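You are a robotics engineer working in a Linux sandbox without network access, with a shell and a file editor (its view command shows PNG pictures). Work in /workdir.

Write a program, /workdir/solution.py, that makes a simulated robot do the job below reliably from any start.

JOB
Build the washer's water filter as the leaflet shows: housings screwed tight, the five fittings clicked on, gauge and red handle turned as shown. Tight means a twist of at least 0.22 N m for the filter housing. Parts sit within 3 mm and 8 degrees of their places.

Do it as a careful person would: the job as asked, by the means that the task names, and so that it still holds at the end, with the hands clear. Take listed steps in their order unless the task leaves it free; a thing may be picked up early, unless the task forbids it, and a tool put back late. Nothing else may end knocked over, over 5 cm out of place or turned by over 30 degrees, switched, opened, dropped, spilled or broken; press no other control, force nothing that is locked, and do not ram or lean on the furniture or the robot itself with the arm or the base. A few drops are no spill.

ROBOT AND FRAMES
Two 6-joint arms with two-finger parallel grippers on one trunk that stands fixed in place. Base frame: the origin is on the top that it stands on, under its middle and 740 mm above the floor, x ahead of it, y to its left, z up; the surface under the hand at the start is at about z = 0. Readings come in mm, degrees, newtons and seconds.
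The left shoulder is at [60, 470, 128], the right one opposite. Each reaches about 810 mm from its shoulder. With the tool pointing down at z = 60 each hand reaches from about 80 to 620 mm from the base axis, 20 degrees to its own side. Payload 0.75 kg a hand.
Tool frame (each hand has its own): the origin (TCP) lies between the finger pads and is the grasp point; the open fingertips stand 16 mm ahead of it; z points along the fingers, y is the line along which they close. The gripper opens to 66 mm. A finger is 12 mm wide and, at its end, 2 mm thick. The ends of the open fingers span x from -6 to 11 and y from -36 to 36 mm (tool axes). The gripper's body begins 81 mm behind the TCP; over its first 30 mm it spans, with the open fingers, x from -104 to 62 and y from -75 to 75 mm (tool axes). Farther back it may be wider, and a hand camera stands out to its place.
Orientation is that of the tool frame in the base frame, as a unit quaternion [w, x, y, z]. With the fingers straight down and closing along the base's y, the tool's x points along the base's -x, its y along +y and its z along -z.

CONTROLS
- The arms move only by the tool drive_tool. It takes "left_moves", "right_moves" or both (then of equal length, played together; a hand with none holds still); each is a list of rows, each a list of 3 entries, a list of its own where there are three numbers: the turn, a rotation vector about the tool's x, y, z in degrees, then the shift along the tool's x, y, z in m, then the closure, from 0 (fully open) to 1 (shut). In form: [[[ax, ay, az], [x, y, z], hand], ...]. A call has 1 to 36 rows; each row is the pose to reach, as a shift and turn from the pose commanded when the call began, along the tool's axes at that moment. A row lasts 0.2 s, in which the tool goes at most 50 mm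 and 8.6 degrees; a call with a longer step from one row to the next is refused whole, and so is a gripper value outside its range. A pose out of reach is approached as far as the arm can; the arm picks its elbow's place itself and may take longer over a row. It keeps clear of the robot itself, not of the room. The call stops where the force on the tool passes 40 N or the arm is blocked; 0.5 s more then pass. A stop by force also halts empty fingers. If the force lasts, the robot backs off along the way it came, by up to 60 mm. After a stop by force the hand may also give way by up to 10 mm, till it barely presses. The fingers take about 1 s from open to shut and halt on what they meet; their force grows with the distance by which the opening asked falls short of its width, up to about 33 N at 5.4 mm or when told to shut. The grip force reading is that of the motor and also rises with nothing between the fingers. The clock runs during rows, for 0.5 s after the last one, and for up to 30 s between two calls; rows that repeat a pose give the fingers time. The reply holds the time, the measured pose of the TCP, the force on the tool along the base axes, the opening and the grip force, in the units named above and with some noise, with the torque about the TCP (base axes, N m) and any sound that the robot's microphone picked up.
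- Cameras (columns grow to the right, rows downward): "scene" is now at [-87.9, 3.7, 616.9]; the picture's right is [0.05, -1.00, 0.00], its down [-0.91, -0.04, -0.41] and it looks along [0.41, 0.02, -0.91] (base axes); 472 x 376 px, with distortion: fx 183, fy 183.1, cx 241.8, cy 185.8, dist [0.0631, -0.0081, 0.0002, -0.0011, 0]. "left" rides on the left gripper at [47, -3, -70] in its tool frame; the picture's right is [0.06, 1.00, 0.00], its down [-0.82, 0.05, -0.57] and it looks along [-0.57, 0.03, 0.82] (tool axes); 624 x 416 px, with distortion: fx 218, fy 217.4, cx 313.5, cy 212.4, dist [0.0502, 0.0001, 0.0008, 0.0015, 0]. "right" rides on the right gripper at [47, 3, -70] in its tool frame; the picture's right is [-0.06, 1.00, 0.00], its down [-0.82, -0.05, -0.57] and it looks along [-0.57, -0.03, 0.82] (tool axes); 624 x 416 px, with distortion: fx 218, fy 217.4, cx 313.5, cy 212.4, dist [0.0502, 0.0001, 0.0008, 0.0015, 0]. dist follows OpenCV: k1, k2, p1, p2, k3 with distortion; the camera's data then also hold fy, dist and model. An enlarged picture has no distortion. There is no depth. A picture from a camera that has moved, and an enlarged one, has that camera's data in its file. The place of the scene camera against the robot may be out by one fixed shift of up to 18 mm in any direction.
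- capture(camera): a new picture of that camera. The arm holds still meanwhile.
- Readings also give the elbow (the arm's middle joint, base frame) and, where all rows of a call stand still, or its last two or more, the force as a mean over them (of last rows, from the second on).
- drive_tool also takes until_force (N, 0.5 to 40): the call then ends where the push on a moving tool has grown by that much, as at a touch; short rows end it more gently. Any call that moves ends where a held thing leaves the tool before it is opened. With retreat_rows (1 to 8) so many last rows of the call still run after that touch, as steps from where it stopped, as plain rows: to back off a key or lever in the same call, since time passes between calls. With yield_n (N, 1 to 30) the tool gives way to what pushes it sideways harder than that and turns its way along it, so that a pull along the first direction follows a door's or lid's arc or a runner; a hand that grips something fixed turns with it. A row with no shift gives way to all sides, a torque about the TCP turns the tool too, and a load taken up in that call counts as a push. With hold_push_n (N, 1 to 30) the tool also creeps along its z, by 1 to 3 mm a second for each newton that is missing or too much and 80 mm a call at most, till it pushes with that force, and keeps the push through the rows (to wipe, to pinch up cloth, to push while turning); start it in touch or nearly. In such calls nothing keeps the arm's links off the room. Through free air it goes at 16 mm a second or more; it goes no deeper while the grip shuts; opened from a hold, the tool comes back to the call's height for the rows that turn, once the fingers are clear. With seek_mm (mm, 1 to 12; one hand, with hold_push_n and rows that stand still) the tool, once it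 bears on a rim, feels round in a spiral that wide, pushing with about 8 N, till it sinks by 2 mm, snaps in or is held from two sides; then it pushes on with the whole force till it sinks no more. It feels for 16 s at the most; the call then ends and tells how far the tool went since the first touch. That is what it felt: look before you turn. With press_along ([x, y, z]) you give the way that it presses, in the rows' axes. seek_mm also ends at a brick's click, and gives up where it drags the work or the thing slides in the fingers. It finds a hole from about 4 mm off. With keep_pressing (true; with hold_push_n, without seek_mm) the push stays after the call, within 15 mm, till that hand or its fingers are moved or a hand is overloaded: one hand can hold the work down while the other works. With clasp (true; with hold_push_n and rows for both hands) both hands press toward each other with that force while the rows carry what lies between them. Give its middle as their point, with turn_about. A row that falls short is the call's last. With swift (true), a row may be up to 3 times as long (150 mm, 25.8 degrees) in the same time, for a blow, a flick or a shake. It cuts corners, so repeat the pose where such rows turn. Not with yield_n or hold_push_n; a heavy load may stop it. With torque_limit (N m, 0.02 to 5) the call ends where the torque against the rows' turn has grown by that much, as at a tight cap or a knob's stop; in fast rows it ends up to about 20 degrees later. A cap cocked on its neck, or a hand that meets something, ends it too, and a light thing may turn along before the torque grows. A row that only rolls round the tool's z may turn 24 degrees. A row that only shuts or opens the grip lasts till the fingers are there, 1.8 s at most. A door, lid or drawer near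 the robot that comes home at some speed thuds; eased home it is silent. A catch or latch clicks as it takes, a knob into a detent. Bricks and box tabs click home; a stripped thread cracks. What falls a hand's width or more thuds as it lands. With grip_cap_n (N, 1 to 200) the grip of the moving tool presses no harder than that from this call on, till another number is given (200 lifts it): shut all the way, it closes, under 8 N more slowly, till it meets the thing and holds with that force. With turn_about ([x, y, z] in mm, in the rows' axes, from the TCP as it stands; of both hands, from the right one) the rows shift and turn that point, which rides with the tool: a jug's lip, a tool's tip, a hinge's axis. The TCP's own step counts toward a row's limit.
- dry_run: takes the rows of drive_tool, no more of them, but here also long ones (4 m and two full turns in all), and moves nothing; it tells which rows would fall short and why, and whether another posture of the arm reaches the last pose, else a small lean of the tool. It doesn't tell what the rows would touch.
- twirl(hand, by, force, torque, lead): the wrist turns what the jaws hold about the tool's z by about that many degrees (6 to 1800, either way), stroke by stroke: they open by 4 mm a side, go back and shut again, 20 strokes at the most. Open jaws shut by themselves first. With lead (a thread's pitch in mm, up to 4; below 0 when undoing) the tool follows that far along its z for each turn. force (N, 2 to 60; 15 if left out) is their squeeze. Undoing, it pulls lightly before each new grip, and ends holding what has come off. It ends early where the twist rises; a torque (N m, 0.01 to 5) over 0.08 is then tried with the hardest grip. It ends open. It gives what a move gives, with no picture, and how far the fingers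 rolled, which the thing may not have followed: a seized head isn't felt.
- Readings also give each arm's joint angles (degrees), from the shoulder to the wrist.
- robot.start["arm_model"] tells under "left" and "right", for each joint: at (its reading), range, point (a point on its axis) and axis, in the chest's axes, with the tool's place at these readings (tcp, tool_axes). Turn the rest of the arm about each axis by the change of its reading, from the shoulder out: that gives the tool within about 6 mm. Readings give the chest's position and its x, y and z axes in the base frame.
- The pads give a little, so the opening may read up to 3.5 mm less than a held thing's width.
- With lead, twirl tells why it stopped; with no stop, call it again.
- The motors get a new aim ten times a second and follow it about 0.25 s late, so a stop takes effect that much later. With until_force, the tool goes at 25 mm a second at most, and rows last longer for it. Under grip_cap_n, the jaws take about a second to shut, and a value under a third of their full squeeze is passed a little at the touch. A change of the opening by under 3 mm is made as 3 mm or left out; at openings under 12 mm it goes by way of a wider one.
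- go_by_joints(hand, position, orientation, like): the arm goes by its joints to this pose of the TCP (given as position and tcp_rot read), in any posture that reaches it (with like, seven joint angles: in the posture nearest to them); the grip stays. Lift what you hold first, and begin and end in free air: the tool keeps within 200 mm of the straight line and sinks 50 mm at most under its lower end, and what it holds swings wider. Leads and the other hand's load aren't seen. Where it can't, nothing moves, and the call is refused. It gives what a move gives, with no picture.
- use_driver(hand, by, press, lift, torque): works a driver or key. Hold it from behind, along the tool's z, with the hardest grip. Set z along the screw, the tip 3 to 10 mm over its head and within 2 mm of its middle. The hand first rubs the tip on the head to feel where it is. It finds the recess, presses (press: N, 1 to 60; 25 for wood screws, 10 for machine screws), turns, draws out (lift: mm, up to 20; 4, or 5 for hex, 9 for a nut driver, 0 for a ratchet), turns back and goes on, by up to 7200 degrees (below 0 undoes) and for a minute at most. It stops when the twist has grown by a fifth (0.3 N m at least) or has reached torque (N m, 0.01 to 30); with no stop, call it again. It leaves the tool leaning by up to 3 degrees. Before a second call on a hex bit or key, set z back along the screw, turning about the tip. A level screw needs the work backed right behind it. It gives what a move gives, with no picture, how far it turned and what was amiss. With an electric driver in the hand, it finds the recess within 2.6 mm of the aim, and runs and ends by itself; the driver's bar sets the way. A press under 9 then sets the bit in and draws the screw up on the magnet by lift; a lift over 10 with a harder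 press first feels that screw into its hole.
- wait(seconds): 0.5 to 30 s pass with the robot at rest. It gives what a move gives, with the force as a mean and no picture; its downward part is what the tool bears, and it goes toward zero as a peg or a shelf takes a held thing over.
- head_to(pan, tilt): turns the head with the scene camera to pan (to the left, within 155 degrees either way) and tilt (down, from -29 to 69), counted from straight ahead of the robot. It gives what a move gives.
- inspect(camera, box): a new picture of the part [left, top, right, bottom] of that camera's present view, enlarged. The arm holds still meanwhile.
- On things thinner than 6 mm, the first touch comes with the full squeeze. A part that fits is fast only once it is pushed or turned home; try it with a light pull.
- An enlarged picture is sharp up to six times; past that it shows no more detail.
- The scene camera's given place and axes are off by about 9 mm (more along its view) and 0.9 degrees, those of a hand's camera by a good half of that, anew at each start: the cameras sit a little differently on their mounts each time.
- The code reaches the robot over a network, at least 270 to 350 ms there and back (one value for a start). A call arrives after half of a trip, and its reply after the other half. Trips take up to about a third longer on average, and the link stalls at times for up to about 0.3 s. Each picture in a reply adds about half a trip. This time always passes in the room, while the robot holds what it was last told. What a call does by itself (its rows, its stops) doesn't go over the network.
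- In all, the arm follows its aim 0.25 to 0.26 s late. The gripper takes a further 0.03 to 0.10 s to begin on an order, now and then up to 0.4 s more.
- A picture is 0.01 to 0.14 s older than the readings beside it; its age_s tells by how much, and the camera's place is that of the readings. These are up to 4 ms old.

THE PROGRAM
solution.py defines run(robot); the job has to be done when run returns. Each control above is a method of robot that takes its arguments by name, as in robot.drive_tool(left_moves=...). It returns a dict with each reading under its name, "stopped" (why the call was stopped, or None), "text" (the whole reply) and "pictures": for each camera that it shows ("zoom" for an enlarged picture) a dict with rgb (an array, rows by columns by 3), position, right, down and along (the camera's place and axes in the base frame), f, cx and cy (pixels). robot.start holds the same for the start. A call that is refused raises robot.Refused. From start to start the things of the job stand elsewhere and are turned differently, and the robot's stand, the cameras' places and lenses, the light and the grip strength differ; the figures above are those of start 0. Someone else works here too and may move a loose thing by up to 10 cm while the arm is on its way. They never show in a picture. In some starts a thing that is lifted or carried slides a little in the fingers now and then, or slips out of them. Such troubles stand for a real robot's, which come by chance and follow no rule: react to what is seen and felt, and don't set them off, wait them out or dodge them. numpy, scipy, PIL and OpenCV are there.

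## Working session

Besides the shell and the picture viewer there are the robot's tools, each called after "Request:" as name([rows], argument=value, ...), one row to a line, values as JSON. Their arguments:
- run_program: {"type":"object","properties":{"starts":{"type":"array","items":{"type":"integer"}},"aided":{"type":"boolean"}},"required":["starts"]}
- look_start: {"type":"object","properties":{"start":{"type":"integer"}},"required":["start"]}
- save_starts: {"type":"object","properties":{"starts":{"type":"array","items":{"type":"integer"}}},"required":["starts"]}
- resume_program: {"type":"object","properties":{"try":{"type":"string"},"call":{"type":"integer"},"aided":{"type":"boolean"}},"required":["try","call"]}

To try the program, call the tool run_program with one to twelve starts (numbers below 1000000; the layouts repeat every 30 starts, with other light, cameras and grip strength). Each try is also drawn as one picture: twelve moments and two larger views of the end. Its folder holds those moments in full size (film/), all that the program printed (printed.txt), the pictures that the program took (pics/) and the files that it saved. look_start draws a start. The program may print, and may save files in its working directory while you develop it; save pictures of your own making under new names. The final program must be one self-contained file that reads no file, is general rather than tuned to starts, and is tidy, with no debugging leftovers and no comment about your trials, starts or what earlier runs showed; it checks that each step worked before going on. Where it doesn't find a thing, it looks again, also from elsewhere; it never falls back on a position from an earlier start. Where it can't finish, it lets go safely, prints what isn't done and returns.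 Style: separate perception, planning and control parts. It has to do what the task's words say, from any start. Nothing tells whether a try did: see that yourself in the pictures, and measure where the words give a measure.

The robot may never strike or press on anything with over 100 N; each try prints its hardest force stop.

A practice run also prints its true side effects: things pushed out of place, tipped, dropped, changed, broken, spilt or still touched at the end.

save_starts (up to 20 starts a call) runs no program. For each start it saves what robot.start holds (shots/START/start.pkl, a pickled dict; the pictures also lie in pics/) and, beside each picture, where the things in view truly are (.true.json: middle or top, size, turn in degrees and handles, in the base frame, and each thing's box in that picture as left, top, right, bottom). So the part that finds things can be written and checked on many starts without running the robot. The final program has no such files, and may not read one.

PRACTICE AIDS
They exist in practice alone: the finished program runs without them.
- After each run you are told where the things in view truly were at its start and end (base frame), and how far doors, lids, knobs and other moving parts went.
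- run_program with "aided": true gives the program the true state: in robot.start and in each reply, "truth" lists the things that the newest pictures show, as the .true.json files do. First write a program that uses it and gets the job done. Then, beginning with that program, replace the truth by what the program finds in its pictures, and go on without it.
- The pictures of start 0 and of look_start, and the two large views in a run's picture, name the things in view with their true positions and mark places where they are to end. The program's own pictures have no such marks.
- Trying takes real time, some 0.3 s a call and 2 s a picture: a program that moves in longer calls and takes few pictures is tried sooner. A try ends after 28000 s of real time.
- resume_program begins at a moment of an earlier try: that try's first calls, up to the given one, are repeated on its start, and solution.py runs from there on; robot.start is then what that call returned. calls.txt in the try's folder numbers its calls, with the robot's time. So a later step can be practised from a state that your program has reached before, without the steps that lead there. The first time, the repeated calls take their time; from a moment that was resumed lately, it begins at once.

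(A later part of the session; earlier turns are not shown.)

```bash
cd /workdir && cat src/g_world.py src/h_planner.py
```

```text
# ======================================================================================
# Planning: what stands where, and how much room there is
# ======================================================================================

STAGES = [list(zip(FITTINGS, PEGS)), [(COLLAR, cup) for cup in CUPS], list(zip(CARTRIDGES, CUPS)),
          [(HOUSING, cup) for cup in CUPS]]
STEPS = [step for stage in STAGES for step in stage]


class Trouble(Exception):
    """A step did not go as planned."""


@dataclass(eq=False)
class Part:
    """A loose part has a pose in the base frame, unless it is lost or held; a mounted one has a seat on the manifold."""
    kind: Kind
    pose: np.ndarray = None
    seat: np.ndarray = None
    lost_at: np.ndarray = None      # where it was last known to be
    snapped: bool = False
    turned: float = 0.0


class World:
    def __init__(self, calibration, reaches):
        self.calibration, self.reaches, self.leaflet, self.table, self.setbacks = calibration, reaches, None, None, []
        self.parts = [Part(kind) for kind, _ in STEPS]
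        self.stand = stand_bodies([arm.shoulder for arm in calibration.arms.values()])

    def manifold(self):
        return self.calibration.manifold()

    def loose(self, kind=None):
        return [part for part in self.parts if part.seat is None and kind in (None, part.kind)]

    def mounted(self, kind, at):
        return next((part for part in self.parts if part.kind is kind and part.seat is not None
                     and tuple(part.seat[:2, 3]) == at), None)

    def adopt(self, kind, at):
        """Count a part that has dropped neatly onto its seat as mounted, unless its heading matters."""
        for part in self.loose(kind) if kind not in (GAUGE, HANDLE) else ():
            if part.pose is not None and part.pose[2, 2] > 0.9:
                if np.linalg.norm((inverse(self.manifold()) @ part.pose)[:2, 3] - at) < 6:
                    part.pose, part.seat = None, pose((*at, kind.home))
                    return True
        return False

    def things(self, without=None, manifold=None):
        """The manifold and the parts, as bodies."""
        M = self.manifold() if manifold is None else manifold
        places = [(part, part.pose if part.seat is None else M @ part.seat) for part in self.parts if part is not without]
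        return [(MANIFOLD.solids, M)] + [(part.kind.solids, T) for part, T in places if T is not None]

    def fixtures(self):
        return self.stand + ([] if self.leaflet is None else [(LEAFLET.solids, self.leaflet)])

    def setbacks_at(self, hand, T):
        """How often something has gone wrong with this hand in about this pose."""
        return sum(name == hand and np.linalg.norm((T - U)[:2, 3]) < 30 and np.abs(T - U)[:3, :3].max() < 0.35
                   for name, U in self.setbacks)

    def floor(self, spot):
        """The height of what a thing at this spot would rest on."""
        return PLATE_TOP if np.all(np.abs(apply(inverse(self.manifold()), spot)[:2]) < (164, 63)) else 0.0


class Space:
    """Tells how near points come to a set of bodies."""

    def __init__(self, bodies):
        self.solids = [(solid, inverse(T)) for solids, T in bodies for solid in solids]
        self.middles = np.array([apply(T, solid.middle) for solids, T in bodies for solid in solids])
        self.extents = np.array([solid.extent for solid, _ in self.solids])

    def distances(self, points, far):
        gaps = np.full(len(points), float(far))
        near = cdist(self.middles, points) < (self.extents + far)[:, None]
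        for i in np.flatnonzero(near.any(1)):
            solid, back = self.solids[i]
            gaps[near[i]] = np.minimum(gaps[near[i]], solid.distance(apply(back, points[near[i]])))
        return gaps


@functools.cache
def hand_skin(opening):
    """Points on the gripper in the tool's frame, with the room that each needs."""
    solids = gripper_solids(opening)
    fingers, palm = skin(solids[:4], 11), skin(solids[4:], 22)
    return np.concatenate([fingers, palm]), np.concatenate([np.zeros(len(fingers)), np.full(len(palm), 4.0)])


class Room:
    """The free room of one arm, which may hold a part at a given pose in its tool's frame."""
    AMPLE = 30.0

    def __init__(self, arm, bodies):
        self.arm, self.space = arm, Space(bodies)

    def gaps(self, q, opening, load=None):
        """The least distance to any body, and to the table."""
        elbow, wrist, T = self.arm.chain(q)
        points, radii = hand_skin(round(opening))
        links = np.concatenate([np.linspace(apply(T, (0, 0, -135)), wrist, 3), np.linspace(wrist, elbow, 7)])
        held = np.zeros((0, 3)) if load is None else load
        points = np.concatenate([apply(T, np.concatenate([points, held])), links])
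        radii = np.concatenate([radii, np.zeros(len(held)), np.full(len(links), 44.0)])
        return min(self.AMPLE, (self.space.distances(points, self.AMPLE + 44) - radii).min()), (points[:, 2] - radii).min()

    def station(self, T, opening, away, distance):
        """The cost of working at a tool pose that is reached along a line; inf where it can't be done."""
        postures = [self.arm.joints(shifted(T, away * d)) for d in np.linspace(0, distance, 2 + int(distance / 25))]
        slack = min(self.arm.slack(q) for q in postures)
        if slack < 4 or np.ptp(postures, axis=0).max() > 45:
            return np.inf
        least = self.AMPLE
        for q in postures:
            gap, height = self.gaps(q, opening)
            least = min(least, gap)
            if least < 4 or height < 1.5:
                return np.inf
        return 30 / least + 12 / slack + abs(postures[0][5]) / 150 + abs(postures[0][3]) / 100

    def route(self, start, goal, opening, load=None):
        """Corners in joint space that lead from start to goal over whatever is in the way."""

        def raised(q):
            T = self.arm.tool(q)
            options = [self.arm.joints(shifted(T, UP * height)) for height in (40, 90, 150)]
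            options += [q - [0, angle, 0, 0, 0, 0] for angle in (8, 18, 32)]
            return [tuple(q)] + [tuple(p) for p in options if self.arm.slack(p) > 1 and np.abs(p - q).max() < 60]

        @functools.cache
        def gap(a, b):
            count = 2 + int(np.abs(np.subtract(a, b) * [10, 10, 8, 5, 4, 2]).max() / 20)
            return min(min(self.gaps(q, opening, load)) for q in np.linspace(a, b, count))

        def length(path):
            return np.linalg.norm(np.diff(path, axis=0) * [8, 8, 6, 3, 3, 1], axis=1).sum() + 20 * len(path)

        first, last = tuple(start), tuple(goal)
        paths = [[first, a, b, last] for a in raised(start) for b in raised(goal)]
        paths += [[first, a, high_posture(a), high_posture(b), b, last] for _, a, b, _ in paths]
        for margin in (24, 14, 6):
            for path in sorted(paths, key=length):
                if (gap(*path[:2]) > min(margin, gap(first, first) - 2) and gap(*path[-2:]) > min(margin, gap(last, last) - 2)
                        and all(gap(a, b) > margin for a, b in zip(path[1:-2], path[2:-1]))):
                    return [np.array(b) for a, b in zip(path, path[1:]) if a != b]
        raise Trouble("there is no free way for the arm")
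# ======================================================================================
# Planning: grasps, and the moves that bring a part upright to the hand that can mount it
# ======================================================================================

PAD = np.array([3.0, 0.0, 8.0])
SPINS = range(0, 360, 15)
FOLDED = 134        # with the elbow bent further, the hand may come too near the arm's foot


@dataclass(eq=False)
class Grasp:
    """The tool's pose in the part's frame, the width gripped, and the lean from a grip straight down its axis."""
    tool: np.ndarray
    width: float
    lean: float = 0.0

    def opening(self):
        return min(OPEN_WIDTH, self.width + 16)


def grasp_at(kind, spin, lean=0.0, side=1):
    """The grasp whose camera looks along spin in the part's frame; a collar is taken by its wall on that side."""
    R, level, width = tool_axes(spin, lean), kind.grip - PAD[2], kind.width
    if kind is COLLAR:
        return Grasp(pose(UP * (kind.grip - FINGERTIP + 0.09 * abs(lean)) - R @ (3.6, side * 25, FINGERTIP), R), width, lean)
    if kind is HANDLE and abs(wrap(spin, 180)) > 45:
        level, width = 24.0, 48.0
    elif abs(lean) > 90:
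        level, width = 9.0, 2 * kind.solids[0].radius
    return Grasp(pose(UP * level - R @ PAD, R), width, lean)


def mounting_grasps(kind):
    spins, sides = ((0, 180) if kind is HANDLE else SPINS), ((1, -1) if kind is COLLAR else (1,))
    return [grasp_at(kind, spin, lean, side) for lean in ((0, 15) if kind is HOUSING else (0,)) for spin in spins for side in sides]


def handling_grasps(kind, T):
    """Grasps for moving a part that rests at T, or for turning it over."""
    posture = posture_of(T)
    if posture != LYING:
        spins = range(0, 360, 90) if kind is HANDLE else SPINS
        leans = (0, 20, -20, 40) if posture == UPRIGHT else (132, -138, 180)
        if kind is COLLAR:
            return [grasp_at(kind, spin, lean, side) for spin in spins for lean in (0, 20) for side in (1, -1)]
        return [grasp_at(kind, spin, lean) for spin in spins for lean in leans]
    up = heading(T[2, :2])
    ups = [up] if kind is HANDLE else [up, up + 14, up - 14]
    leans = (42, 45, 48, 55, 65, 78, 90, 102, 115, 135)
    return [grasp for up in ups for lean in leans for grasp in (grasp_at(kind, up, -lean), grasp_at(kind, up + 180, lean))]


def approach(kind, T, grasp):
    """The direction and the distance from a grasp to where the open fingers hover clear of the part."""
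    tool = T @ grasp.tool
    top = apply(T, np.concatenate([solid.corners for solid in kind.solids]))[:, 2].max()
    depth = min(top, kind.middle(T)[2] + max(kind.radius, kind.height / 2)) - apply(tool, (0, 0, FINGERTIP))[2]
    return unit(UP - tool[2, 1] * tool[:3, 1]), float(np.clip(round(depth + 22), 40, 62))


def longest_run(values, test):
    """The first and the last of the longest unbroken run of values that pass a test."""
    run = max((list(run) for passed, run in itertools.groupby(values, test) if passed), key=len, default=[0])
    return run[0], run[-1]


def seat_yaws(kind):
    return {GAUGE: (0,), HANDLE: (0, 180)}.get(kind, SPINS)


@dataclass
class Move:
    """A part to be taken by a hand. Given a posture, it is put down so, maybe aside from a point; else it is mounted."""
    part: Part
    hand: str
    grasp: Grasp
    cost: float
    posture: str = None
    aside: np.ndarray = None


NO_MOVE = Move(None, None, None, np.inf)


class Planner:
    """Plans for one part and one seat, with the world as it is known now."""

    def __init__(self, world, part, at):
        self.world, self.part, self.kind, self.at = world, part, part.kind, at
        self.bodies = world.things(without=part) + world.fixtures()
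        self.rooms = {hand: Room(arm, self.bodies) for hand, arm in world.calibration.arms.items()}
        self.known = {}

    def finishes(self):
        return {hand: self.finishing_grasps(hand) for hand in HANDS}

    def station(self, hand, T, opening, away, distance):
        key = (hand, opening, distance, *T.round(2).flat, *away.round(2))
            cost = self.rooms[hand].station(T, opening, away, distance)
            if cost < np.inf and self.rooms[hand].arm.joints(T)[2] > FOLDED and not self.world.reaches(hand, T):
                cost = np.inf
            self.known[key] = cost + 6 * self.world.setbacks_at(hand, T)

    def seating(self, hand, grasp):
        """The cost and the seat, in the manifold's frame, of the best way to mount the part with this grasp."""
        kind, options = self.kind, []
        lowest = kind.entry + 4 if kind is COLLAR else kind.home + 8
        for yaw in seat_yaws(kind):
            T = self.world.manifold() @ pose((*self.at, lowest), rot_z(yaw)) @ grasp.tool
            rise = kind.entry - lowest + (12 if kind is HOUSING else 30)
            options.append((self.station(hand, T, grasp.opening(), UP, rise), yaw))
        cost, yaw = min(options)
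        return cost, pose((*self.at, kind.home), rot_z(yaw))

    def finishing_grasps(self, hand):
        if self.kind is HOUSING and self.access(hand)[0] == np.inf:
            return []
        costs = [(self.seating(hand, grasp)[0] + abs(grasp.lean) / 5, grasp) for grasp in mounting_grasps(self.kind)]
        return sorted([option for option in costs if option[0] < np.inf], key=lambda option: option[0])

    def access(self, hand):
        """The cost and the pose of the open hand's best place straight above the mounted part."""
        top = apply(self.world.manifold(), (*self.at, max(self.kind.home + self.kind.height, PIN_TOP + 10)))
        poses = [pose(top, tool_axes(yaw)) for yaw in SPINS]
        cost, i = min((self.station(hand, T, OPEN_WIDTH, UP, 35), i) for i, T in enumerate(poses))
        return cost, shifted(poses[i], UP * 32)

    def handling(self, hand, T, grasp):
        """The cost of taking the part from T, or of leaving it there."""
        tool = shifted(T, UP * max(0.0, -self.kind.lowest(T))) @ grasp.tool
        return np.inf if tool[2, 2] > -0.35 else self.station(hand, tool, grasp.opening(), *approach(self.kind, T, grasp))

    def direct(self, T, enough=0.0):
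        """The cheapest move that mounts the part from T."""
        best = NO_MOVE
        for hand in HANDS if posture_of(T) == UPRIGHT else ():
            for finish, grasp in self.finishes[hand]:
                if finish < best.cost > enough:
                    cost = finish + self.handling(hand, T, grasp)
                    best = Move(self.part, hand, grasp, cost) if cost < best.cost else best
        return best

    def spots(self):
        """Free places on the table, the roomiest near the seat first."""
        grid = np.stack(np.meshgrid(np.arange(30, 490, 30.0), np.arange(-420, 421, 30.0), 10.0), -1).reshape(-1, 3)
        room = Space(self.bodies).distances(grid, 90) - self.kind.radius
        seat = apply(self.world.manifold(), (*(self.at or (0, 0)), 0))
        cost = np.linalg.norm(grid - seat, axis=1) / (100 if self.at else 1000) + 200 / np.maximum(room, 1)
        return [grid[i] * [1, 1, 0] for i in np.argsort(cost) if room[i] > 15]

    def rest(self, grasp, posture, spot, yaw):
        """The part at rest in a posture; lying, it is rolled so that the fingers close level."""
        return resting(self.kind, posture, spot, yaw, 90 - heading(-grasp.tool[:2, 2]) if posture == LYING else 0.0)

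    def suits(self, grasp, posture):
        """Whether the gripper stays above the table when it leaves the part in this posture."""
        tool = self.rest(grasp, posture, np.zeros(3), 0) @ grasp.tool
        points, radii = hand_skin(round(grasp.opening()))
        return tool[2, 2] < -0.35 and (apply(tool, points)[:, 2] - radii).min() > 1.5

    def prospect(self, T):
        """The cost of going on from a resting pose: by mounting if it stands, else by standing it up."""
        if posture_of(T) == UPRIGHT:
            return self.direct(T, enough=9.0).cost
        grasps = [grasp for grasp in handling_grasps(self.kind, T)[:10] if self.suits(grasp, UPRIGHT)]
        return min((self.handling(hand, T, grasp) for hand in HANDS for grasp in grasps), default=np.inf)

    def put_down(self, hand, grasp, posture, aside=None):
        """The cost and the pose of the best place to leave the part: for the next move, or aside from a point."""

        def within(spot, name, reach):
            return 200 < np.linalg.norm((spot - self.rooms[name].arm.shoulder)[:2]) < reach

        options = []
        for spot in self.spots if self.suits(grasp, posture) else []:
            if aside is not None:
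                fitting = within(spot, hand, 520) and np.linalg.norm((spot - aside)[:2]) > 170
            else:
                fitting = posture == LYING or any(self.finishes[name] and within(spot, name, 575) for name in HANDS)
            if fitting and within(spot, hand, 700) and len(options) < 5:
                rests = [self.rest(grasp, posture, spot, yaw) for yaw in range(0, 360, 30)]
                for cost, i in sorted((self.handling(hand, T, grasp), i) for i, T in enumerate(rests))[:3]:
                    if cost < np.inf and aside is None:
                        cost += self.prospect(rests[i])
                    if cost < np.inf:
                        options.append((cost + len(options) / 4, rests[i]))
                        break
        return min(options, key=lambda option: option[0], default=(np.inf, None))

    def shift(self, posture, aside=None):
        """The cheapest move that leaves the part in a posture."""
        takes = [Move(self.part, hand, grasp, self.handling(hand, self.part.pose, grasp), posture, aside)
                 for grasp in handling_grasps(self.kind, self.part.pose) if self.suits(grasp, posture) for hand in HANDS]
        moves = {}
        for move in sorted(takes, key=lambda move: move.cost):
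            style = (move.hand, move.grasp.lean, move.grasp.width)
            if move.cost < np.inf and style not in moves and sum(other.cost < np.inf for other in moves.values()) < 4:
                moves[style] = replace(move, cost=move.cost + self.put_down(move.hand, move.grasp, posture, aside)[0])
        return min(moves.values(), key=lambda move: move.cost, default=NO_MOVE)

    def next_move(self):
        move = self.direct(self.part.pose)
        if move.cost > 12:
            staging = self.shift(UPRIGHT)
            move = staging if staging.cost < move.cost else move
        if move.cost > 24 and posture_of(self.part.pose) != UPRIGHT:
            turning = self.shift(LYING)
            move = turning if turning.cost + 10 < move.cost else move
        return move


def plan_move(world, kind, at):
    """The next move towards mounting a part of this kind; a neighbour that is in the way goes first."""
    seat = apply(world.manifold(), (*at, 0))
    parts = [part for part in world.loose(kind) if part.pose is not None]
    parts.sort(key=lambda part: np.linalg.norm(part.pose[:3, 3] - seat) + 1000 * (posture_of(part.pose) != UPRIGHT))
    for part in parts:
        move = Planner(world, part, at).next_move()
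        if move.cost < np.inf:
            return move
    for part in parts:
        here = kind.middle(part.pose)
        others = [other for other in world.loose() if other is not part and other.pose is not None]
        gaps = {other: np.linalg.norm((other.kind.middle(other.pose) - here)[:2]) - other.kind.height / 3 for other in others}
        for other in sorted(others, key=gaps.get)[:3]:
            move = Planner(world, other, None).shift(posture_of(other.pose), here) if gaps[other] < 120 else NO_MOVE
            if move.cost < np.inf:
                return move
    raise Trouble(f"neither hand can take the {kind.name}" if parts else f"the {kind.name} is not to be found")
```

```bash
cd /workdir && cat src/c_models.py src/d_edges.py; cat x/devlog.py; cat rp.py
```

```text
# ======================================================================================
# Models of the things (z runs from a part's mouth to its top) and of the robot
# ======================================================================================

TABLE, WHITE, GREY, DARK = (160, 148, 112), (185, 185, 165), (104, 104, 96), (42, 40, 34)
BLUE, NAVY, CLEAR, GREEN = (41, 74, 126), (42, 66, 98), (88, 93, 82), (42, 84, 43)
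ORANGE, RED, RUBBER = (178, 93, 30), (141, 43, 33), (97, 52, 36)
YELLOW, BRASS, BLACK = (113, 96, 43), (115, 82, 20), (34, 34, 30)

PLATE_TOP, DISC_TOP, PEG_TOP, CUP_TOP, PIN_TOP = 34.0, 38.5, 50.7, 55.7, 68.0
PEGS = [(x, -36.0) for x in (-138.0, -66.0, 0.0, 66.0, 138.0)]
CUPS = [(x, 28.0) for x in (-88.0, 0.0, 88.0)]
THREAD_TOP, THREAD_TURN = 50.5, 1080.0
OPEN_WIDTH, FINGERTIP = 66.0, 16.0


def shade(colour, share):
    return tuple(share * c for c in colour)


def manifold_solids():
    solids = [box((-164.6, 164.6), (-63.7, 63.7), (0.0, PLATE_TOP - 2), (122, 116, 92), WHITE, weight=0.3)]
    for at, floor in zip(CUPS, ((95, 85, 40), (30, 30, 27), (28, 55, 28))):
        solids += [Tube(22.0, PLATE_TOP - 2, CUP_TOP, shade(WHITE, 0.9), WHITE, 18.4, (75, 72, 58), at),
                   Tube(18.4, PLATE_TOP, PLATE_TOP + 1, floor, at=at, weight=0),
                   Tube(6.1, PLATE_TOP, PIN_TOP - 2, (97, 97, 87), (130, 130, 122), at=at)]
    for at, disc in zip(PEGS, (BLUE, RED, BLACK, (125, 125, 118), ORANGE)):
        solids += [Tube(10.95, PLATE_TOP, DISC_TOP, disc, shade(disc, 1.15), at=at),
                   Tube(5.9, DISC_TOP, PEG_TOP, BRASS, shade(BRASS, 1.25), at=at)]
    return solids


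def coupling_solids(colour):
    return [Tube(12.5, 0, 20.4, colour, colour, 6.2, shade(colour, 0.35)), Tube(10.5, 20.4, 22.3, colour),
            Tube(7.85, 22.3, 39.6, GREY), Tube(6.0, 39.6, 41.8, GREY, GREY, 4.2, BLACK), Tube(8.6, 31.5, 33.6, BLACK)]


def handle_solids():
    half = [(21.8, 18.0), (23.6, 19.8), (23.6, 28.2), (21.8, 30.0)]
    profile = half + [(-x, z) for x, z in reversed(half)]
    return [Tube(11.8, 0, 20, RED, shade(RED, 0.8), 6.6, shade(RED, 0.35)),
            Prism(*[[(x, y, z) for x, z in profile] for y in (-4.0, 4.0)], RED)]


def cartridge_solids(colour):
    return [Tube(17.5, 0, 4, shade(WHITE, 0.5), WHITE, 6.6, BLACK), Tube(17.4, 4, 88, colour, BLACK),
            Tube(17.5, 88, 92, shade(WHITE, 0.75), WHITE, 6.6, BLACK)]


@dataclass(frozen=True, eq=False)
class Kind:
    """A sort of thing: how it looks, how it is gripped from above and how it goes home."""
    name: str
    solids: list
    keys: list              # the colours by which it is looked for
    radius: float
    height: float
    grip: float = 0.0       # the TCP's height over the mouth
    width: float = 0.0      # between the fingers
    entry: float = 0.0      # the mouth's height where it first meets its seat
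    home: float = 0.0       # the mouth's height when it is home
    press: float = 0.0      # the opening with which the fingertips press on its top

    def skin(self):
        return skin(self.solids, 7)

    def middle(self, T):
        return T[:3, 3] + T[:3, 2] * self.height / 2

    def lowest(self, T):
        return apply(T, self.skin)[:, 2].min()


def coupling(name, colour):
    return Kind(name, coupling_solids(colour), [colour], 12.5, 41.8, 21.0, 25.0, PEG_TOP, DISC_TOP, 8.0)


def cartridge(name, colour):
    return Kind(name, cartridge_solids(colour), [colour], 17.5, 92.0, 80.0, 35.0, PIN_TOP, PLATE_TOP + 1, 22.0)


MANIFOLD = Kind("manifold", manifold_solids(), [WHITE], 165.0, PIN_TOP)
LEAFLET = Kind("leaflet", [Prism(*[[(x, -96, 3), (x, 96, 0), (x, 50, 264)] for x in (-210, 210)], shade(WHITE, 0.9))],
               [WHITE], 210.0, 262.0)
INLET, OUTLET = coupling("inlet coupling", BLUE), coupling("outlet coupling", ORANGE)
HANDLE = Kind("valve handle", handle_solids(), [RED], 12.0, 30.0, 23.0, 24.0, PEG_TOP, DISC_TOP, 0.0)
CAP = Kind("bleed cap", [Tube(10.5, 0, 14, BLACK, shade(BLACK, 1.4), 6.2, shade(BLACK, 0.3)),
                         Tube(10.5, 14, 18.7, BLACK, shade(BLACK, 1.4))],
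           [DARK], 10.5, 18.7, 20.0, 21.0, PEG_TOP, DISC_TOP, 0.0)
GAUGE = Kind("pressure gauge", [Tube(12.3, 0, 19.2, shade(BRASS, 0.8), BRASS, 6.2, shade(BRASS, 0.3)),
                                Tube(20.5, 19.2, 34.2, (105, 98, 75), (125, 122, 105)), Tube(18.9, 33.2, 34.3, shade(WHITE, 1.08))],
             [WHITE, BRASS], 20.5, 34.3, 34.0, 41.0, PEG_TOP, DISC_TOP, 0.0)
COLLAR = Kind("collar", [Tube(27.0, 0, 8.7, shade(RUBBER, 0.6), RUBBER, 22.9, shade(RUBBER, 0.55))],
              [shade(RUBBER, 0.8)], 27.0, 8.7, 20.0, 4.0, CUP_TOP, PLATE_TOP, 48.0)
SEDIMENT, CARBON, RESIN = map(cartridge, ("sediment cartridge", "carbon cartridge", "resin cartridge"), (YELLOW, BLACK, GREEN))
HOUSING = Kind("housing", [Tube(27.0, 0, 15.8, NAVY, NAVY, 23.7, shade(NAVY, 0.7)), Tube(26.0, 15.8, 70.1, CLEAR, bore=24.0),
                           Tube(27.0, 70.1, 89.3, NAVY), Tube(24.5, 89.3, 92.0, NAVY)],
               [NAVY], 27.0, 92.0, 86.0, 54.0, PLATE_TOP + 93, PLATE_TOP + 9)
FITTINGS, CARTRIDGES = (INLET, HANDLE, CAP, GAUGE, OUTLET), (SEDIMENT, CARBON, RESIN)


def finger_solids(opening):
    solids = []
    for side in (1, -1):
        ends = []
        for (x0, x1), (inner, outer), z in (((-1.4, 8.65), (0.0, 1.6), FINGERTIP), ((-25.2, 22.2), (6.5, 31.8), -52.0)):
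            y0, y1 = side * (opening / 2 + inner), side * (opening / 2 + outer)
            ends.append([(x0, y0, z), (x1, y0, z), (x1, y1, z), (x0, y1, z)])
        solids.append(Prism(*ends, DARK))
    return solids


def gripper_solids(opening):
    """The fingers, their carriages, the rail, the hand camera and the bracket behind it."""
    inner, outer = opening / 2 + 6.5, opening / 2 + 32
    carriages = [box((-25, 22), ys, (-81, -52), DARK) for ys in ((inner, outer), (-outer, -inner))]
    rail = [box((x, x + 30), (-75, 75), (-111, -81), DARK) for x in (-30, 0)]
    return finger_solids(opening) + carriages + rail + [box((40, 62), (-13, 13), (-90, -66), DARK),
                                                        box((-118, -60), (-23, 23), (-157, -100), DARK)]


def rod(start, end, radius):
    """A dark round bar between two points, as a body."""
    way = np.subtract(end, start)
    return [Tube(radius, 0, np.linalg.norm(way), DARK)], pose(start, turn_onto(UP, way + [1e-3, 0, 0]))


def stand_bodies(shoulders):
    """The camera's pole and the feet of the arms."""
    foot = [Tube(50, 0, 50, GREY), box((-36, 36), (-36, 36), (50, 64), DARK), Tube(35, 64, 130, DARK)]
    bodies = [(foot, np.eye(4)), rod((0, 0, 125), (-160, 0, 580), 27)]
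    for x, y, z in shoulders:
        bodies += [rod((x, y, 0), (x, y, 22), 112), rod((x, y, 0), (x, y, z + 30), 75),
                   ([box((-220, -60), (-65, 65), (0, 80), DARK)], pose((x, y, 0)))]
    return bodies


def arm_bodies(arm, q, opening):
    elbow, wrist, T = arm.chain(q)
    return [rod(arm.shoulder, elbow, 65), rod(elbow, wrist, 55), rod(wrist, apply(T, (0, 0, -111)), 42),
            (gripper_solids(opening), T)]
# ======================================================================================
# Perception: fitting the outline of a model to the edges in a picture
# ======================================================================================

OPPONENT = np.array([[0.33, 0.34, 0.33], [0.9, -0.9, 0.0], [0.45, 0.45, -0.9]], np.float32)


class View:
    """A picture with its lens. Points are given in the camera's frame: right, down, along."""

    def __init__(self, picture, balance=1.0):
        self.rgb = np.asarray(picture["rgb"], np.float32) * np.float32(balance)
        self.height, self.width = self.rgb.shape[:2]
        self.f = np.array([picture["f"], picture.get("fy", picture["f"])], float)
        self.centre = np.array([picture["cx"], picture["cy"]], float) - PIXEL_ORIGIN
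        self.dist = np.array(picture.get("dist", np.zeros(5)), float)
        axes = np.array([picture["right"], picture["down"], picture["along"]]).T
        self.stated = pose(picture["position"], Rotation.from_matrix(axes).as_matrix())
        self.colour = cv2.GaussianBlur(self.rgb, (0, 0), 0.7) @ OPPONENT.T

    def project(self, points):
        z = np.maximum(points[..., 2], 1e-3)
        x, y = np.clip(points[..., 0] / z, -2.2, 2.2), np.clip(points[..., 1] / z, -2.2, 2.2)
        k1, k2, p1, p2, _ = self.dist
        r2 = x * x + y * y
        gain = 1 + k1 * r2 + k2 * r2 * r2
        u = x * gain + 2 * p1 * x * y + p2 * (r2 + 2 * x * x)
        v = y * gain + 2 * p2 * x * y + p1 * (r2 + 2 * y * y)
        return np.stack([u, v], -1) * self.f + self.centre

    def rays(self, pixels):
        K = np.array([[self.f[0], 0, self.centre[0]], [0, self.f[1], self.centre[1]], [0, 0, 1]])
        flat = cv2.undistortPoints(np.asarray(pixels, float).reshape(-1, 1, 2), K, self.dist)[:, 0]
        return unit(np.column_stack([flat, np.ones(len(flat))]))

    def inside(self, pixels, margin=0):
        return np.all((pixels >= margin) & (pixels <= np.array([self.width, self.height]) - 1 - margin), -1)

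    def sample(self, pixels, image=None):
        """Interpolated values at a table of pixels (rows x columns x 2)."""
        image = self.colour if image is None else image
        return cv2.remap(image, pixels.astype(np.float32), None, cv2.INTER_LINEAR, borderMode=cv2.BORDER_REPLICATE)


def white_balance(view):
    """The gains that give the table, which fills most of the working area, its usual colour."""
    spots = np.stack(np.meshgrid(np.arange(50, 500, 8), np.arange(-550, 550, 8), 0), -1).reshape(-1, 3)
    seen = apply(inverse(view.stated), spots)
    pixels = view.project(seen)
    colours = view.sample(pixels[view.inside(pixels) & (seen[:, 2] > 0)][None], view.rgb)[0]
    bright = colours[colours[:, 0] > 0.5 * np.percentile(colours[:, 0], 80)]
    return np.array(TABLE) / np.median(bright, 0)


def overhead(views):
    """Views from one place, joined into that of a camera which looks straight down: a pixel is a millimetre."""
    eye = views[0].stated[:3, 3]
    picture = dict(rgb=np.zeros((900, 1340, 3)), f=eye[2], cx=670 - eye[1], cy=780 - eye[0], position=eye,
                   right=[0, -1, 0], down=[-1, 0, 0], along=[0, 0, -1])
    blank = View(picture)
    rays = blank.rays(np.stack(np.meshgrid(np.arange(blank.width), np.arange(blank.height)), -1)) @ blank.stated[:3, :3].T
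    total, weights = 0.0, 1e-9
    for view in views:
        pixels = view.project(rays @ view.stated[:3, :3]).reshape(blank.height, blank.width, 2)
        inset = np.minimum(pixels, [view.width - 1, view.height - 1] - pixels).min(-1, keepdims=True)
        weight = np.maximum(inset, 0) ** 2 * (view.f[0] / 500) ** 8
        total, weights = total + weight * view.sample(pixels, view.rgb), weights + weight
    return View(dict(picture, rgb=total / weights))


class Outline:
    """The edges of a body that should show in a view, with the step in colour expected across each."""

    def __init__(self, view, solids, T, others=(), density=3.0):
        eye = inverse(T)[:3, 3]
        spacing = max(0.6, density * np.linalg.norm(eye) / view.f[0])
        pieces = [solid.outline(eye, spacing / solid.weight) for solid in solids if solid.weight]
        points, tangents = (np.concatenate(column) for column in zip(*pieces))
        seen = apply(T, points)
        keep = (seen[:, 2] > 15) & view.inside(view.project(seen), 3)
        points, tangents, seen = points[keep], tangents[keep] @ T[:3, :3].T, seen[keep]
        rays, across = unit(seen), unit(np.cross(seen, tangents)) * (1.1 / view.f[0])
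        fan = np.concatenate([rays, unit(rays + across), unit(rays - across)])
        depth, colour = cast([(solids, T)], np.zeros(3), fan)
        other_depth, other_colour = cast(others, np.zeros(3), fan)
        colour = np.where((other_depth < depth)[:, None], other_colour, colour).reshape(3, -1, 3)
        reach = np.linalg.norm(seen, axis=1)
        step = (colour[1] - colour[2]) @ OPPONENT.T
        keep = (depth[:len(seen)] > reach - 0.4) & (other_depth.reshape(3, -1).min(0) > reach - 1.0)
        keep &= np.linalg.norm(step, axis=1) > 22
        pixels = view.project(seen)
        along = unit(view.project(seen + 0.05 * tangents) - pixels)
        normals = np.stack([-along[:, 1], along[:, 0]], 1)
        normals *= np.sign(np.sum(normals * (view.project(rays + across) - pixels), 1))[:, None]
        self.view, self.kept = view, keep
        self.points, self.pixels, self.normals, self.step = points[keep], pixels[keep], normals[keep], step[keep]

    def __len__(self):
        return len(self.points)

    def likeness(self, change):
        """How much measured changes of colour (edges x places x 3) resemble the expected steps, 0 to 1."""
        size = np.linalg.norm(self.step, axis=1)[:, None]
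        along = np.einsum("ijk,ik->ij", change, self.step) / size
        cosine = along / (np.linalg.norm(change, axis=2) + 2.0)
        return np.clip(along / (0.3 * size), 0, 1) * np.clip((cosine - 0.45) / 0.35, 0, 1), along

    def search(self, reach):
        """Each edge's offset along its normal within reach pixels, and how well it matches."""
        stride = 0.5 if reach < 8 else 1.0
        offsets = np.arange(-reach - 2, reach + 2.01, stride)
        places = self.pixels[:, None] + offsets[None, :, None] * self.normals[:, None]
        profile = self.view.sample(places)
        gap = round(1 / stride)
        likeness, along = self.likeness(profile[:, 2 * gap:] - profile[:, :-2 * gap])
        offsets, rows = offsets[gap + 1:-gap - 1], np.arange(len(self))
        before, here, after = along[:, :-2], along[:, 1:-1], along[:, 2:]
        likeness = likeness[:, 1:-1] * (here >= before) * (here > after)
        strength = np.sqrt(np.clip(here / np.linalg.norm(self.step, axis=1)[:, None], 0, 1))
        best = np.argmax(likeness * strength / (1 + (offsets / reach) ** 2), 1)
        a, b, c = before[rows, best], here[rows, best], after[rows, best]
        fraction = np.clip(0.5 * (a - c) / np.minimum(a - 2 * b + c, -1e-6), -0.5, 0.5)
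        return offsets[best] + stride * fraction, likeness[rows, best]

    def best_shift(self, reach):
        """The shift of the whole outline, within reach pixels, that matches best, and its score."""
        stride = max(1.5, reach / 16)
        smooth = cv2.GaussianBlur(self.view.colour, (0, 0), 0.4 * stride)
        line = np.arange(-round(reach / stride), round(reach / stride) + 1) * stride
        shifts = np.stack(np.meshgrid(line, line), -1).reshape(-1, 2)
        places = self.pixels[:, None] + shifts[None]
        gap = stride * self.normals[:, None]
        change = self.view.sample(places + gap, smooth) - self.view.sample(places - gap, smooth)
        score = self.likeness(change)[0].mean(0) * (1 - 0.15 * np.sum(shifts ** 2, 1) / reach ** 2)
        return shifts[score.argmax()], score.max()

    def jacobian(self, T):
        """Pixels along each normal for each unit of a nudge of the body."""
        moved = [self.view.project(apply(nudged(T, 0.01 * e), self.points)) for e in np.eye(6)]
        return np.einsum("kij,ij->ik", np.array(moved) - self.pixels, self.normals) / 0.01


@dataclass
class Fit:
    """A body's pose in the camera's frame, the share and number of its edges found, and the pose's weight."""
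    pose: np.ndarray
    score: float = 0.0
    edges: int = 0
    information: np.ndarray = None


def fit_body(view, solids, guess, prior, others=(), reach=6.0):
    """Pull the body's outline onto the picture's edges; prior is the guess's covariance, along its own axes."""
    T, firmness = guess, np.linalg.inv(prior)
    if reach > 8:
        outline = Outline(view, solids, T, others, density=5.0)
        if len(outline) < 8:
            return Fit(T)
        J = outline.jacobian(T)
        shift = outline.normals @ outline.best_shift(reach)[0]
        T = nudged(T, np.linalg.solve(J.T @ J / len(J) + firmness, J.T @ shift / len(J)))
    fit = Fit(T)
    first = float(np.clip(reach / 3, min(reach, 6), 14))
    for span in (first, (first + 2) / 2, 3.0, 2.0):
        outline = Outline(view, solids, T, others)
        if len(outline) < 8:
            return Fit(T)
        offset, likeness = outline.search(span)
        J, step = outline.jacobian(T), np.zeros(6)
        noise = (0.25 * span) ** 2 * max(1.0, len(J) / 40)
        for scale in span * np.array([1.0, 0.7, 0.5, 0.35, 0.3]):
            weight = likeness / (1 + ((offset - J @ step) / scale) ** 2) ** 2
            information = J.T @ (J * weight[:, None]) / noise
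            pull = J.T @ (weight * offset) / noise - firmness @ difference(T, guess)
            step = np.linalg.solve(information + firmness, pull)
        T = nudged(T, step)
        found = likeness * (np.abs(offset - J @ step) < 1.2)
        fit = Fit(T, float(found.mean()), int(found.sum()), information)
    return fit


def spread(shift, turn):
    """A covariance from standard deviations: a number or three for the shift, and the same for the turn."""
    return np.diag(np.concatenate([np.ones(3) * shift, np.ones(3) * turn]) ** 2)


def carried(covariance, T):
    """The covariance of a frame's pose, as that of a body which stands at T in that frame."""
    R, p = T[:3, :3], T[:3, 3]
    A = np.zeros((6, 6))
    A[:3, :3] = A[3:, 3:] = R.T
    A[:3, 3:] = R.T @ np.cross(p, np.eye(3)) * (np.pi / 180)
    return A @ covariance @ A.T
import pickle, time, traceback
np.set_printoptions(suppress=True, precision=2, linewidth=220)
class Dev:
    def __init__(s): s.out=None;s.calls=[];s.truth=[];s.b=None;s.n=0;s.snaps={};s.real={};s.t=time.time();s.cpu=time.process_time();s.said=set()
    def attach(s,b): s.b=b;s.out=open('log.txt','w');s.truth=list(b.link.robot.start.get('truth') or []);s.all={};s.mani=None;s.keep(s.truth)
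    def keep(s,truth):
        for t in truth:
            if t['name']=='filter manifold': s.mani=t
    def note(s,*a):
        if s.out: print('%4d'%s.n,*a,file=s.out,flush=True)
        if s.b and isinstance(a[0],str) and a[0].startswith(('==',' move')): s.snap()
    def snap(s,a_save=False):
        b=s.b;C=b.calibration
        s.snaps[s.n]=dict(state=C.state.copy(),cov=C.covariance.copy(),parts=[(p.pose,p.seat,{k:v for k,v in vars(p).items() if k!='kind'}) for p in b.world.parts],table=b.world.table,leaflet=b.world.leaflet,hands={h:(H.command.copy(),H.opening) for h,H in b.hands.items()},readings={k:v for k,v in b.link.readings.items() if k not in('pictures','truth')},balance=b.eyes.balance,nominal=C.nominal)
        if a_save: s.save()
    def save(s): pickle.dump((s.calls,s.snaps),open('log.pkl','wb'))
    def record(s,c,k,r):
        s.n+=1;now=time.time();cpu=time.process_time();s.real[c]=s.real.get(c,0)+now-s.t-(cpu-s.cpu);s.real['cpu']=s.real.get('cpu',0)+cpu-s.cpu;s.t,s.cpu=now,cpu
        if r.get('truth') and r.get('pictures') and s.snaps: s.moved(r['truth'])
        if r.get('truth') and r.get('pictures'): s.truth=r['truth'];s.keep(s.truth)
        s.calls.append((c,{a:b for a,b in k.items() if 'moves' not in a},{a:b for a,b in r.items() if a not in('pictures','text')},s.b.calibration.state.copy() if s.b and r.get('pictures') else None))
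        if r.get('stopped') or r.get('heard'): s.note('   !!',c,r.get('stopped'),r.get('heard'))
        if 'out of reach' in r['text'] or 'fall short' in r['text']: s.note('   !! SHORT',c,r['text'][r['text'].find('(row'):][:120])
    def moved(s,truth):
        W=s.b.world;M=W.manifold()
        known=[(p.kind,p.kind.middle(p.pose if p.seat is None else M@p.seat)) for p in W.parts if p.pose is not None or p.seat is not None]+[(MANIFOLD,M[:3,3])]
        if s.b.hold: known.append((s.b.hold.part.kind,s.b.hold.part.kind.middle(s.b.hold.pose())))
        for t in truth:
            d=min([np.linalg.norm((m-t['centre'])[:2]) for k,m in known if k.name.split()[0] in t['name'] and k.name.split()[-1] in t['name']]+[999])
            key=(t['name'],*(np.array(t['centre'])//8))
            if d>22 and 'leaflet' not in t['name'] and key not in s.said: s.said.add(key);s.note('   MOVED',t['name'],t['centre'],'tilt',t['tilt'],'by',round(d))
    def named(s,kind): return [t for t in s.truth if kind.name.split()[0] in t['name'] and kind.name.split()[-1] in t['name']]
    def error(s,kind,T):
        m=kind.middle(T);c=s.named(kind)
        if not c: return ''
        t=min(c,key=lambda t:np.linalg.norm(m-t['centre']));return 'err %s tilt %s/%d'%((m-t['centre']).round(1),t['tilt'],angle_between(T[:3,2],UP))
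    def found(s,part,f):
        if not s.snaps or part.lost_at is not None or askew(part.pose) or f.score<0.5: s.note('    found',part.kind.name,posture_of(part.pose),part.kind.middle(part.pose).round(),round(f.area),round(float(f.share),2),round(f.score,2),s.error(part.kind,part.pose))
    def seated(s,part):
        c=s.named(part.kind)
        if not c or not s.mani: return ''
        M=inverse(pose((*s.mani['centre'][:2],0),rot_z(s.mani['yaw'])));t=min(c,key=lambda t:np.linalg.norm(apply(M,t['centre'])[:2]-part.seat[:2,3]))
        return 'TRUE xy %s z %s yaw %d tilt %d mani %s %s'%((apply(M,t['centre'])[:2]-part.seat[:2,3]).round(1),t['foot_top_z'],wrap(t['yaw']-s.mani['yaw']),t['tilt'],s.mani['centre'][:2],s.mani['yaw'])
    def status(s,H,tag): s.note(tag,'F',H.reading('wrist_force'),'Tz',H.reading('wrist_torque')[2],'w',H.reading('width'),H.reading('gripper_force'))
DEV=Dev()
# replay helper: R=Run('017_start0'); R.view(n) -> (name, View, calibration, readings)
from dev import *
import os,re
from PIL import Image
START=pickle.load(open('/workdir/shots/0/start.pkl','rb'))
class Run:
    def __init__(s,name):
        s.d='/workdir/runs/'+name;s.calls,s.snaps=pickle.load(open(s.d+'/log.pkl','rb'))
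        fs=sorted((int(f.split('_')[0]),f) for f in os.listdir(s.d+'/pics') if f.endswith('.png') and not f.startswith('000'))
        ns=[i+1 for i,c in enumerate(s.calls) if c[3] is not None]
        s.files=dict(zip(ns,[f for _,f in fs[-len(ns):]]));s.first=s.snaps[min(s.snaps)]
    def snap(s,n): return s.snaps[max([k for k in s.snaps if k<=n] or [min(s.snaps)])]
    def cal(s,n):
        C=Calibration(START);C.nominal=s.first['nominal'];C.state=s.calls[n-1][3].copy();C.covariance=s.snap(n)['cov'].copy();return C
    def readings(s,n): return next(s.calls[i][2] for i in range(n-1,-1,-1) if 'left_position' in s.calls[i][2])
    def view(s,n):
        f=s.d+'/pics/'+s.files[n];p=json.load(open(f[:-3]+'json'));p['rgb']=np.array(Image.open(f).convert('RGB'))
        name=s.calls[n-1][1]['camera'];return name,View(p,s.first['balance'][name])
    def eyes(s,n):
        C=s.cal(n);W=World(C,lambda *a:True);S=s.snap(n);W.leaflet=S['leaflet'];W.table=S.get('table')
        for p,(a,b,*_) in zip(W.parts,S['parts']): p.pose,p.seat=a,b
        class L: readings=s.readings(n)
        L.robot=type('R',(),dict(start=START))
        E=Eyes(L,W,{h:Hand(L,C,h) for h in HANDS});E.balance=s.first['balance']
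        E.view=lambda name,box=None: s.view(n)[1]
        return E
    def truth(s,n): return {t['name']:t for t in s.calls[n-1][2].get('truth',[])}
    def sheet(s,ns,out,cols=3,sc=0.7):
        ns=[n for n in ns if n in s.files];sheet([u8(s.view(n)[1].rgb) for n in ns],out,cols,sc,ns)
DEV.note=lambda *a: print(*a)
```

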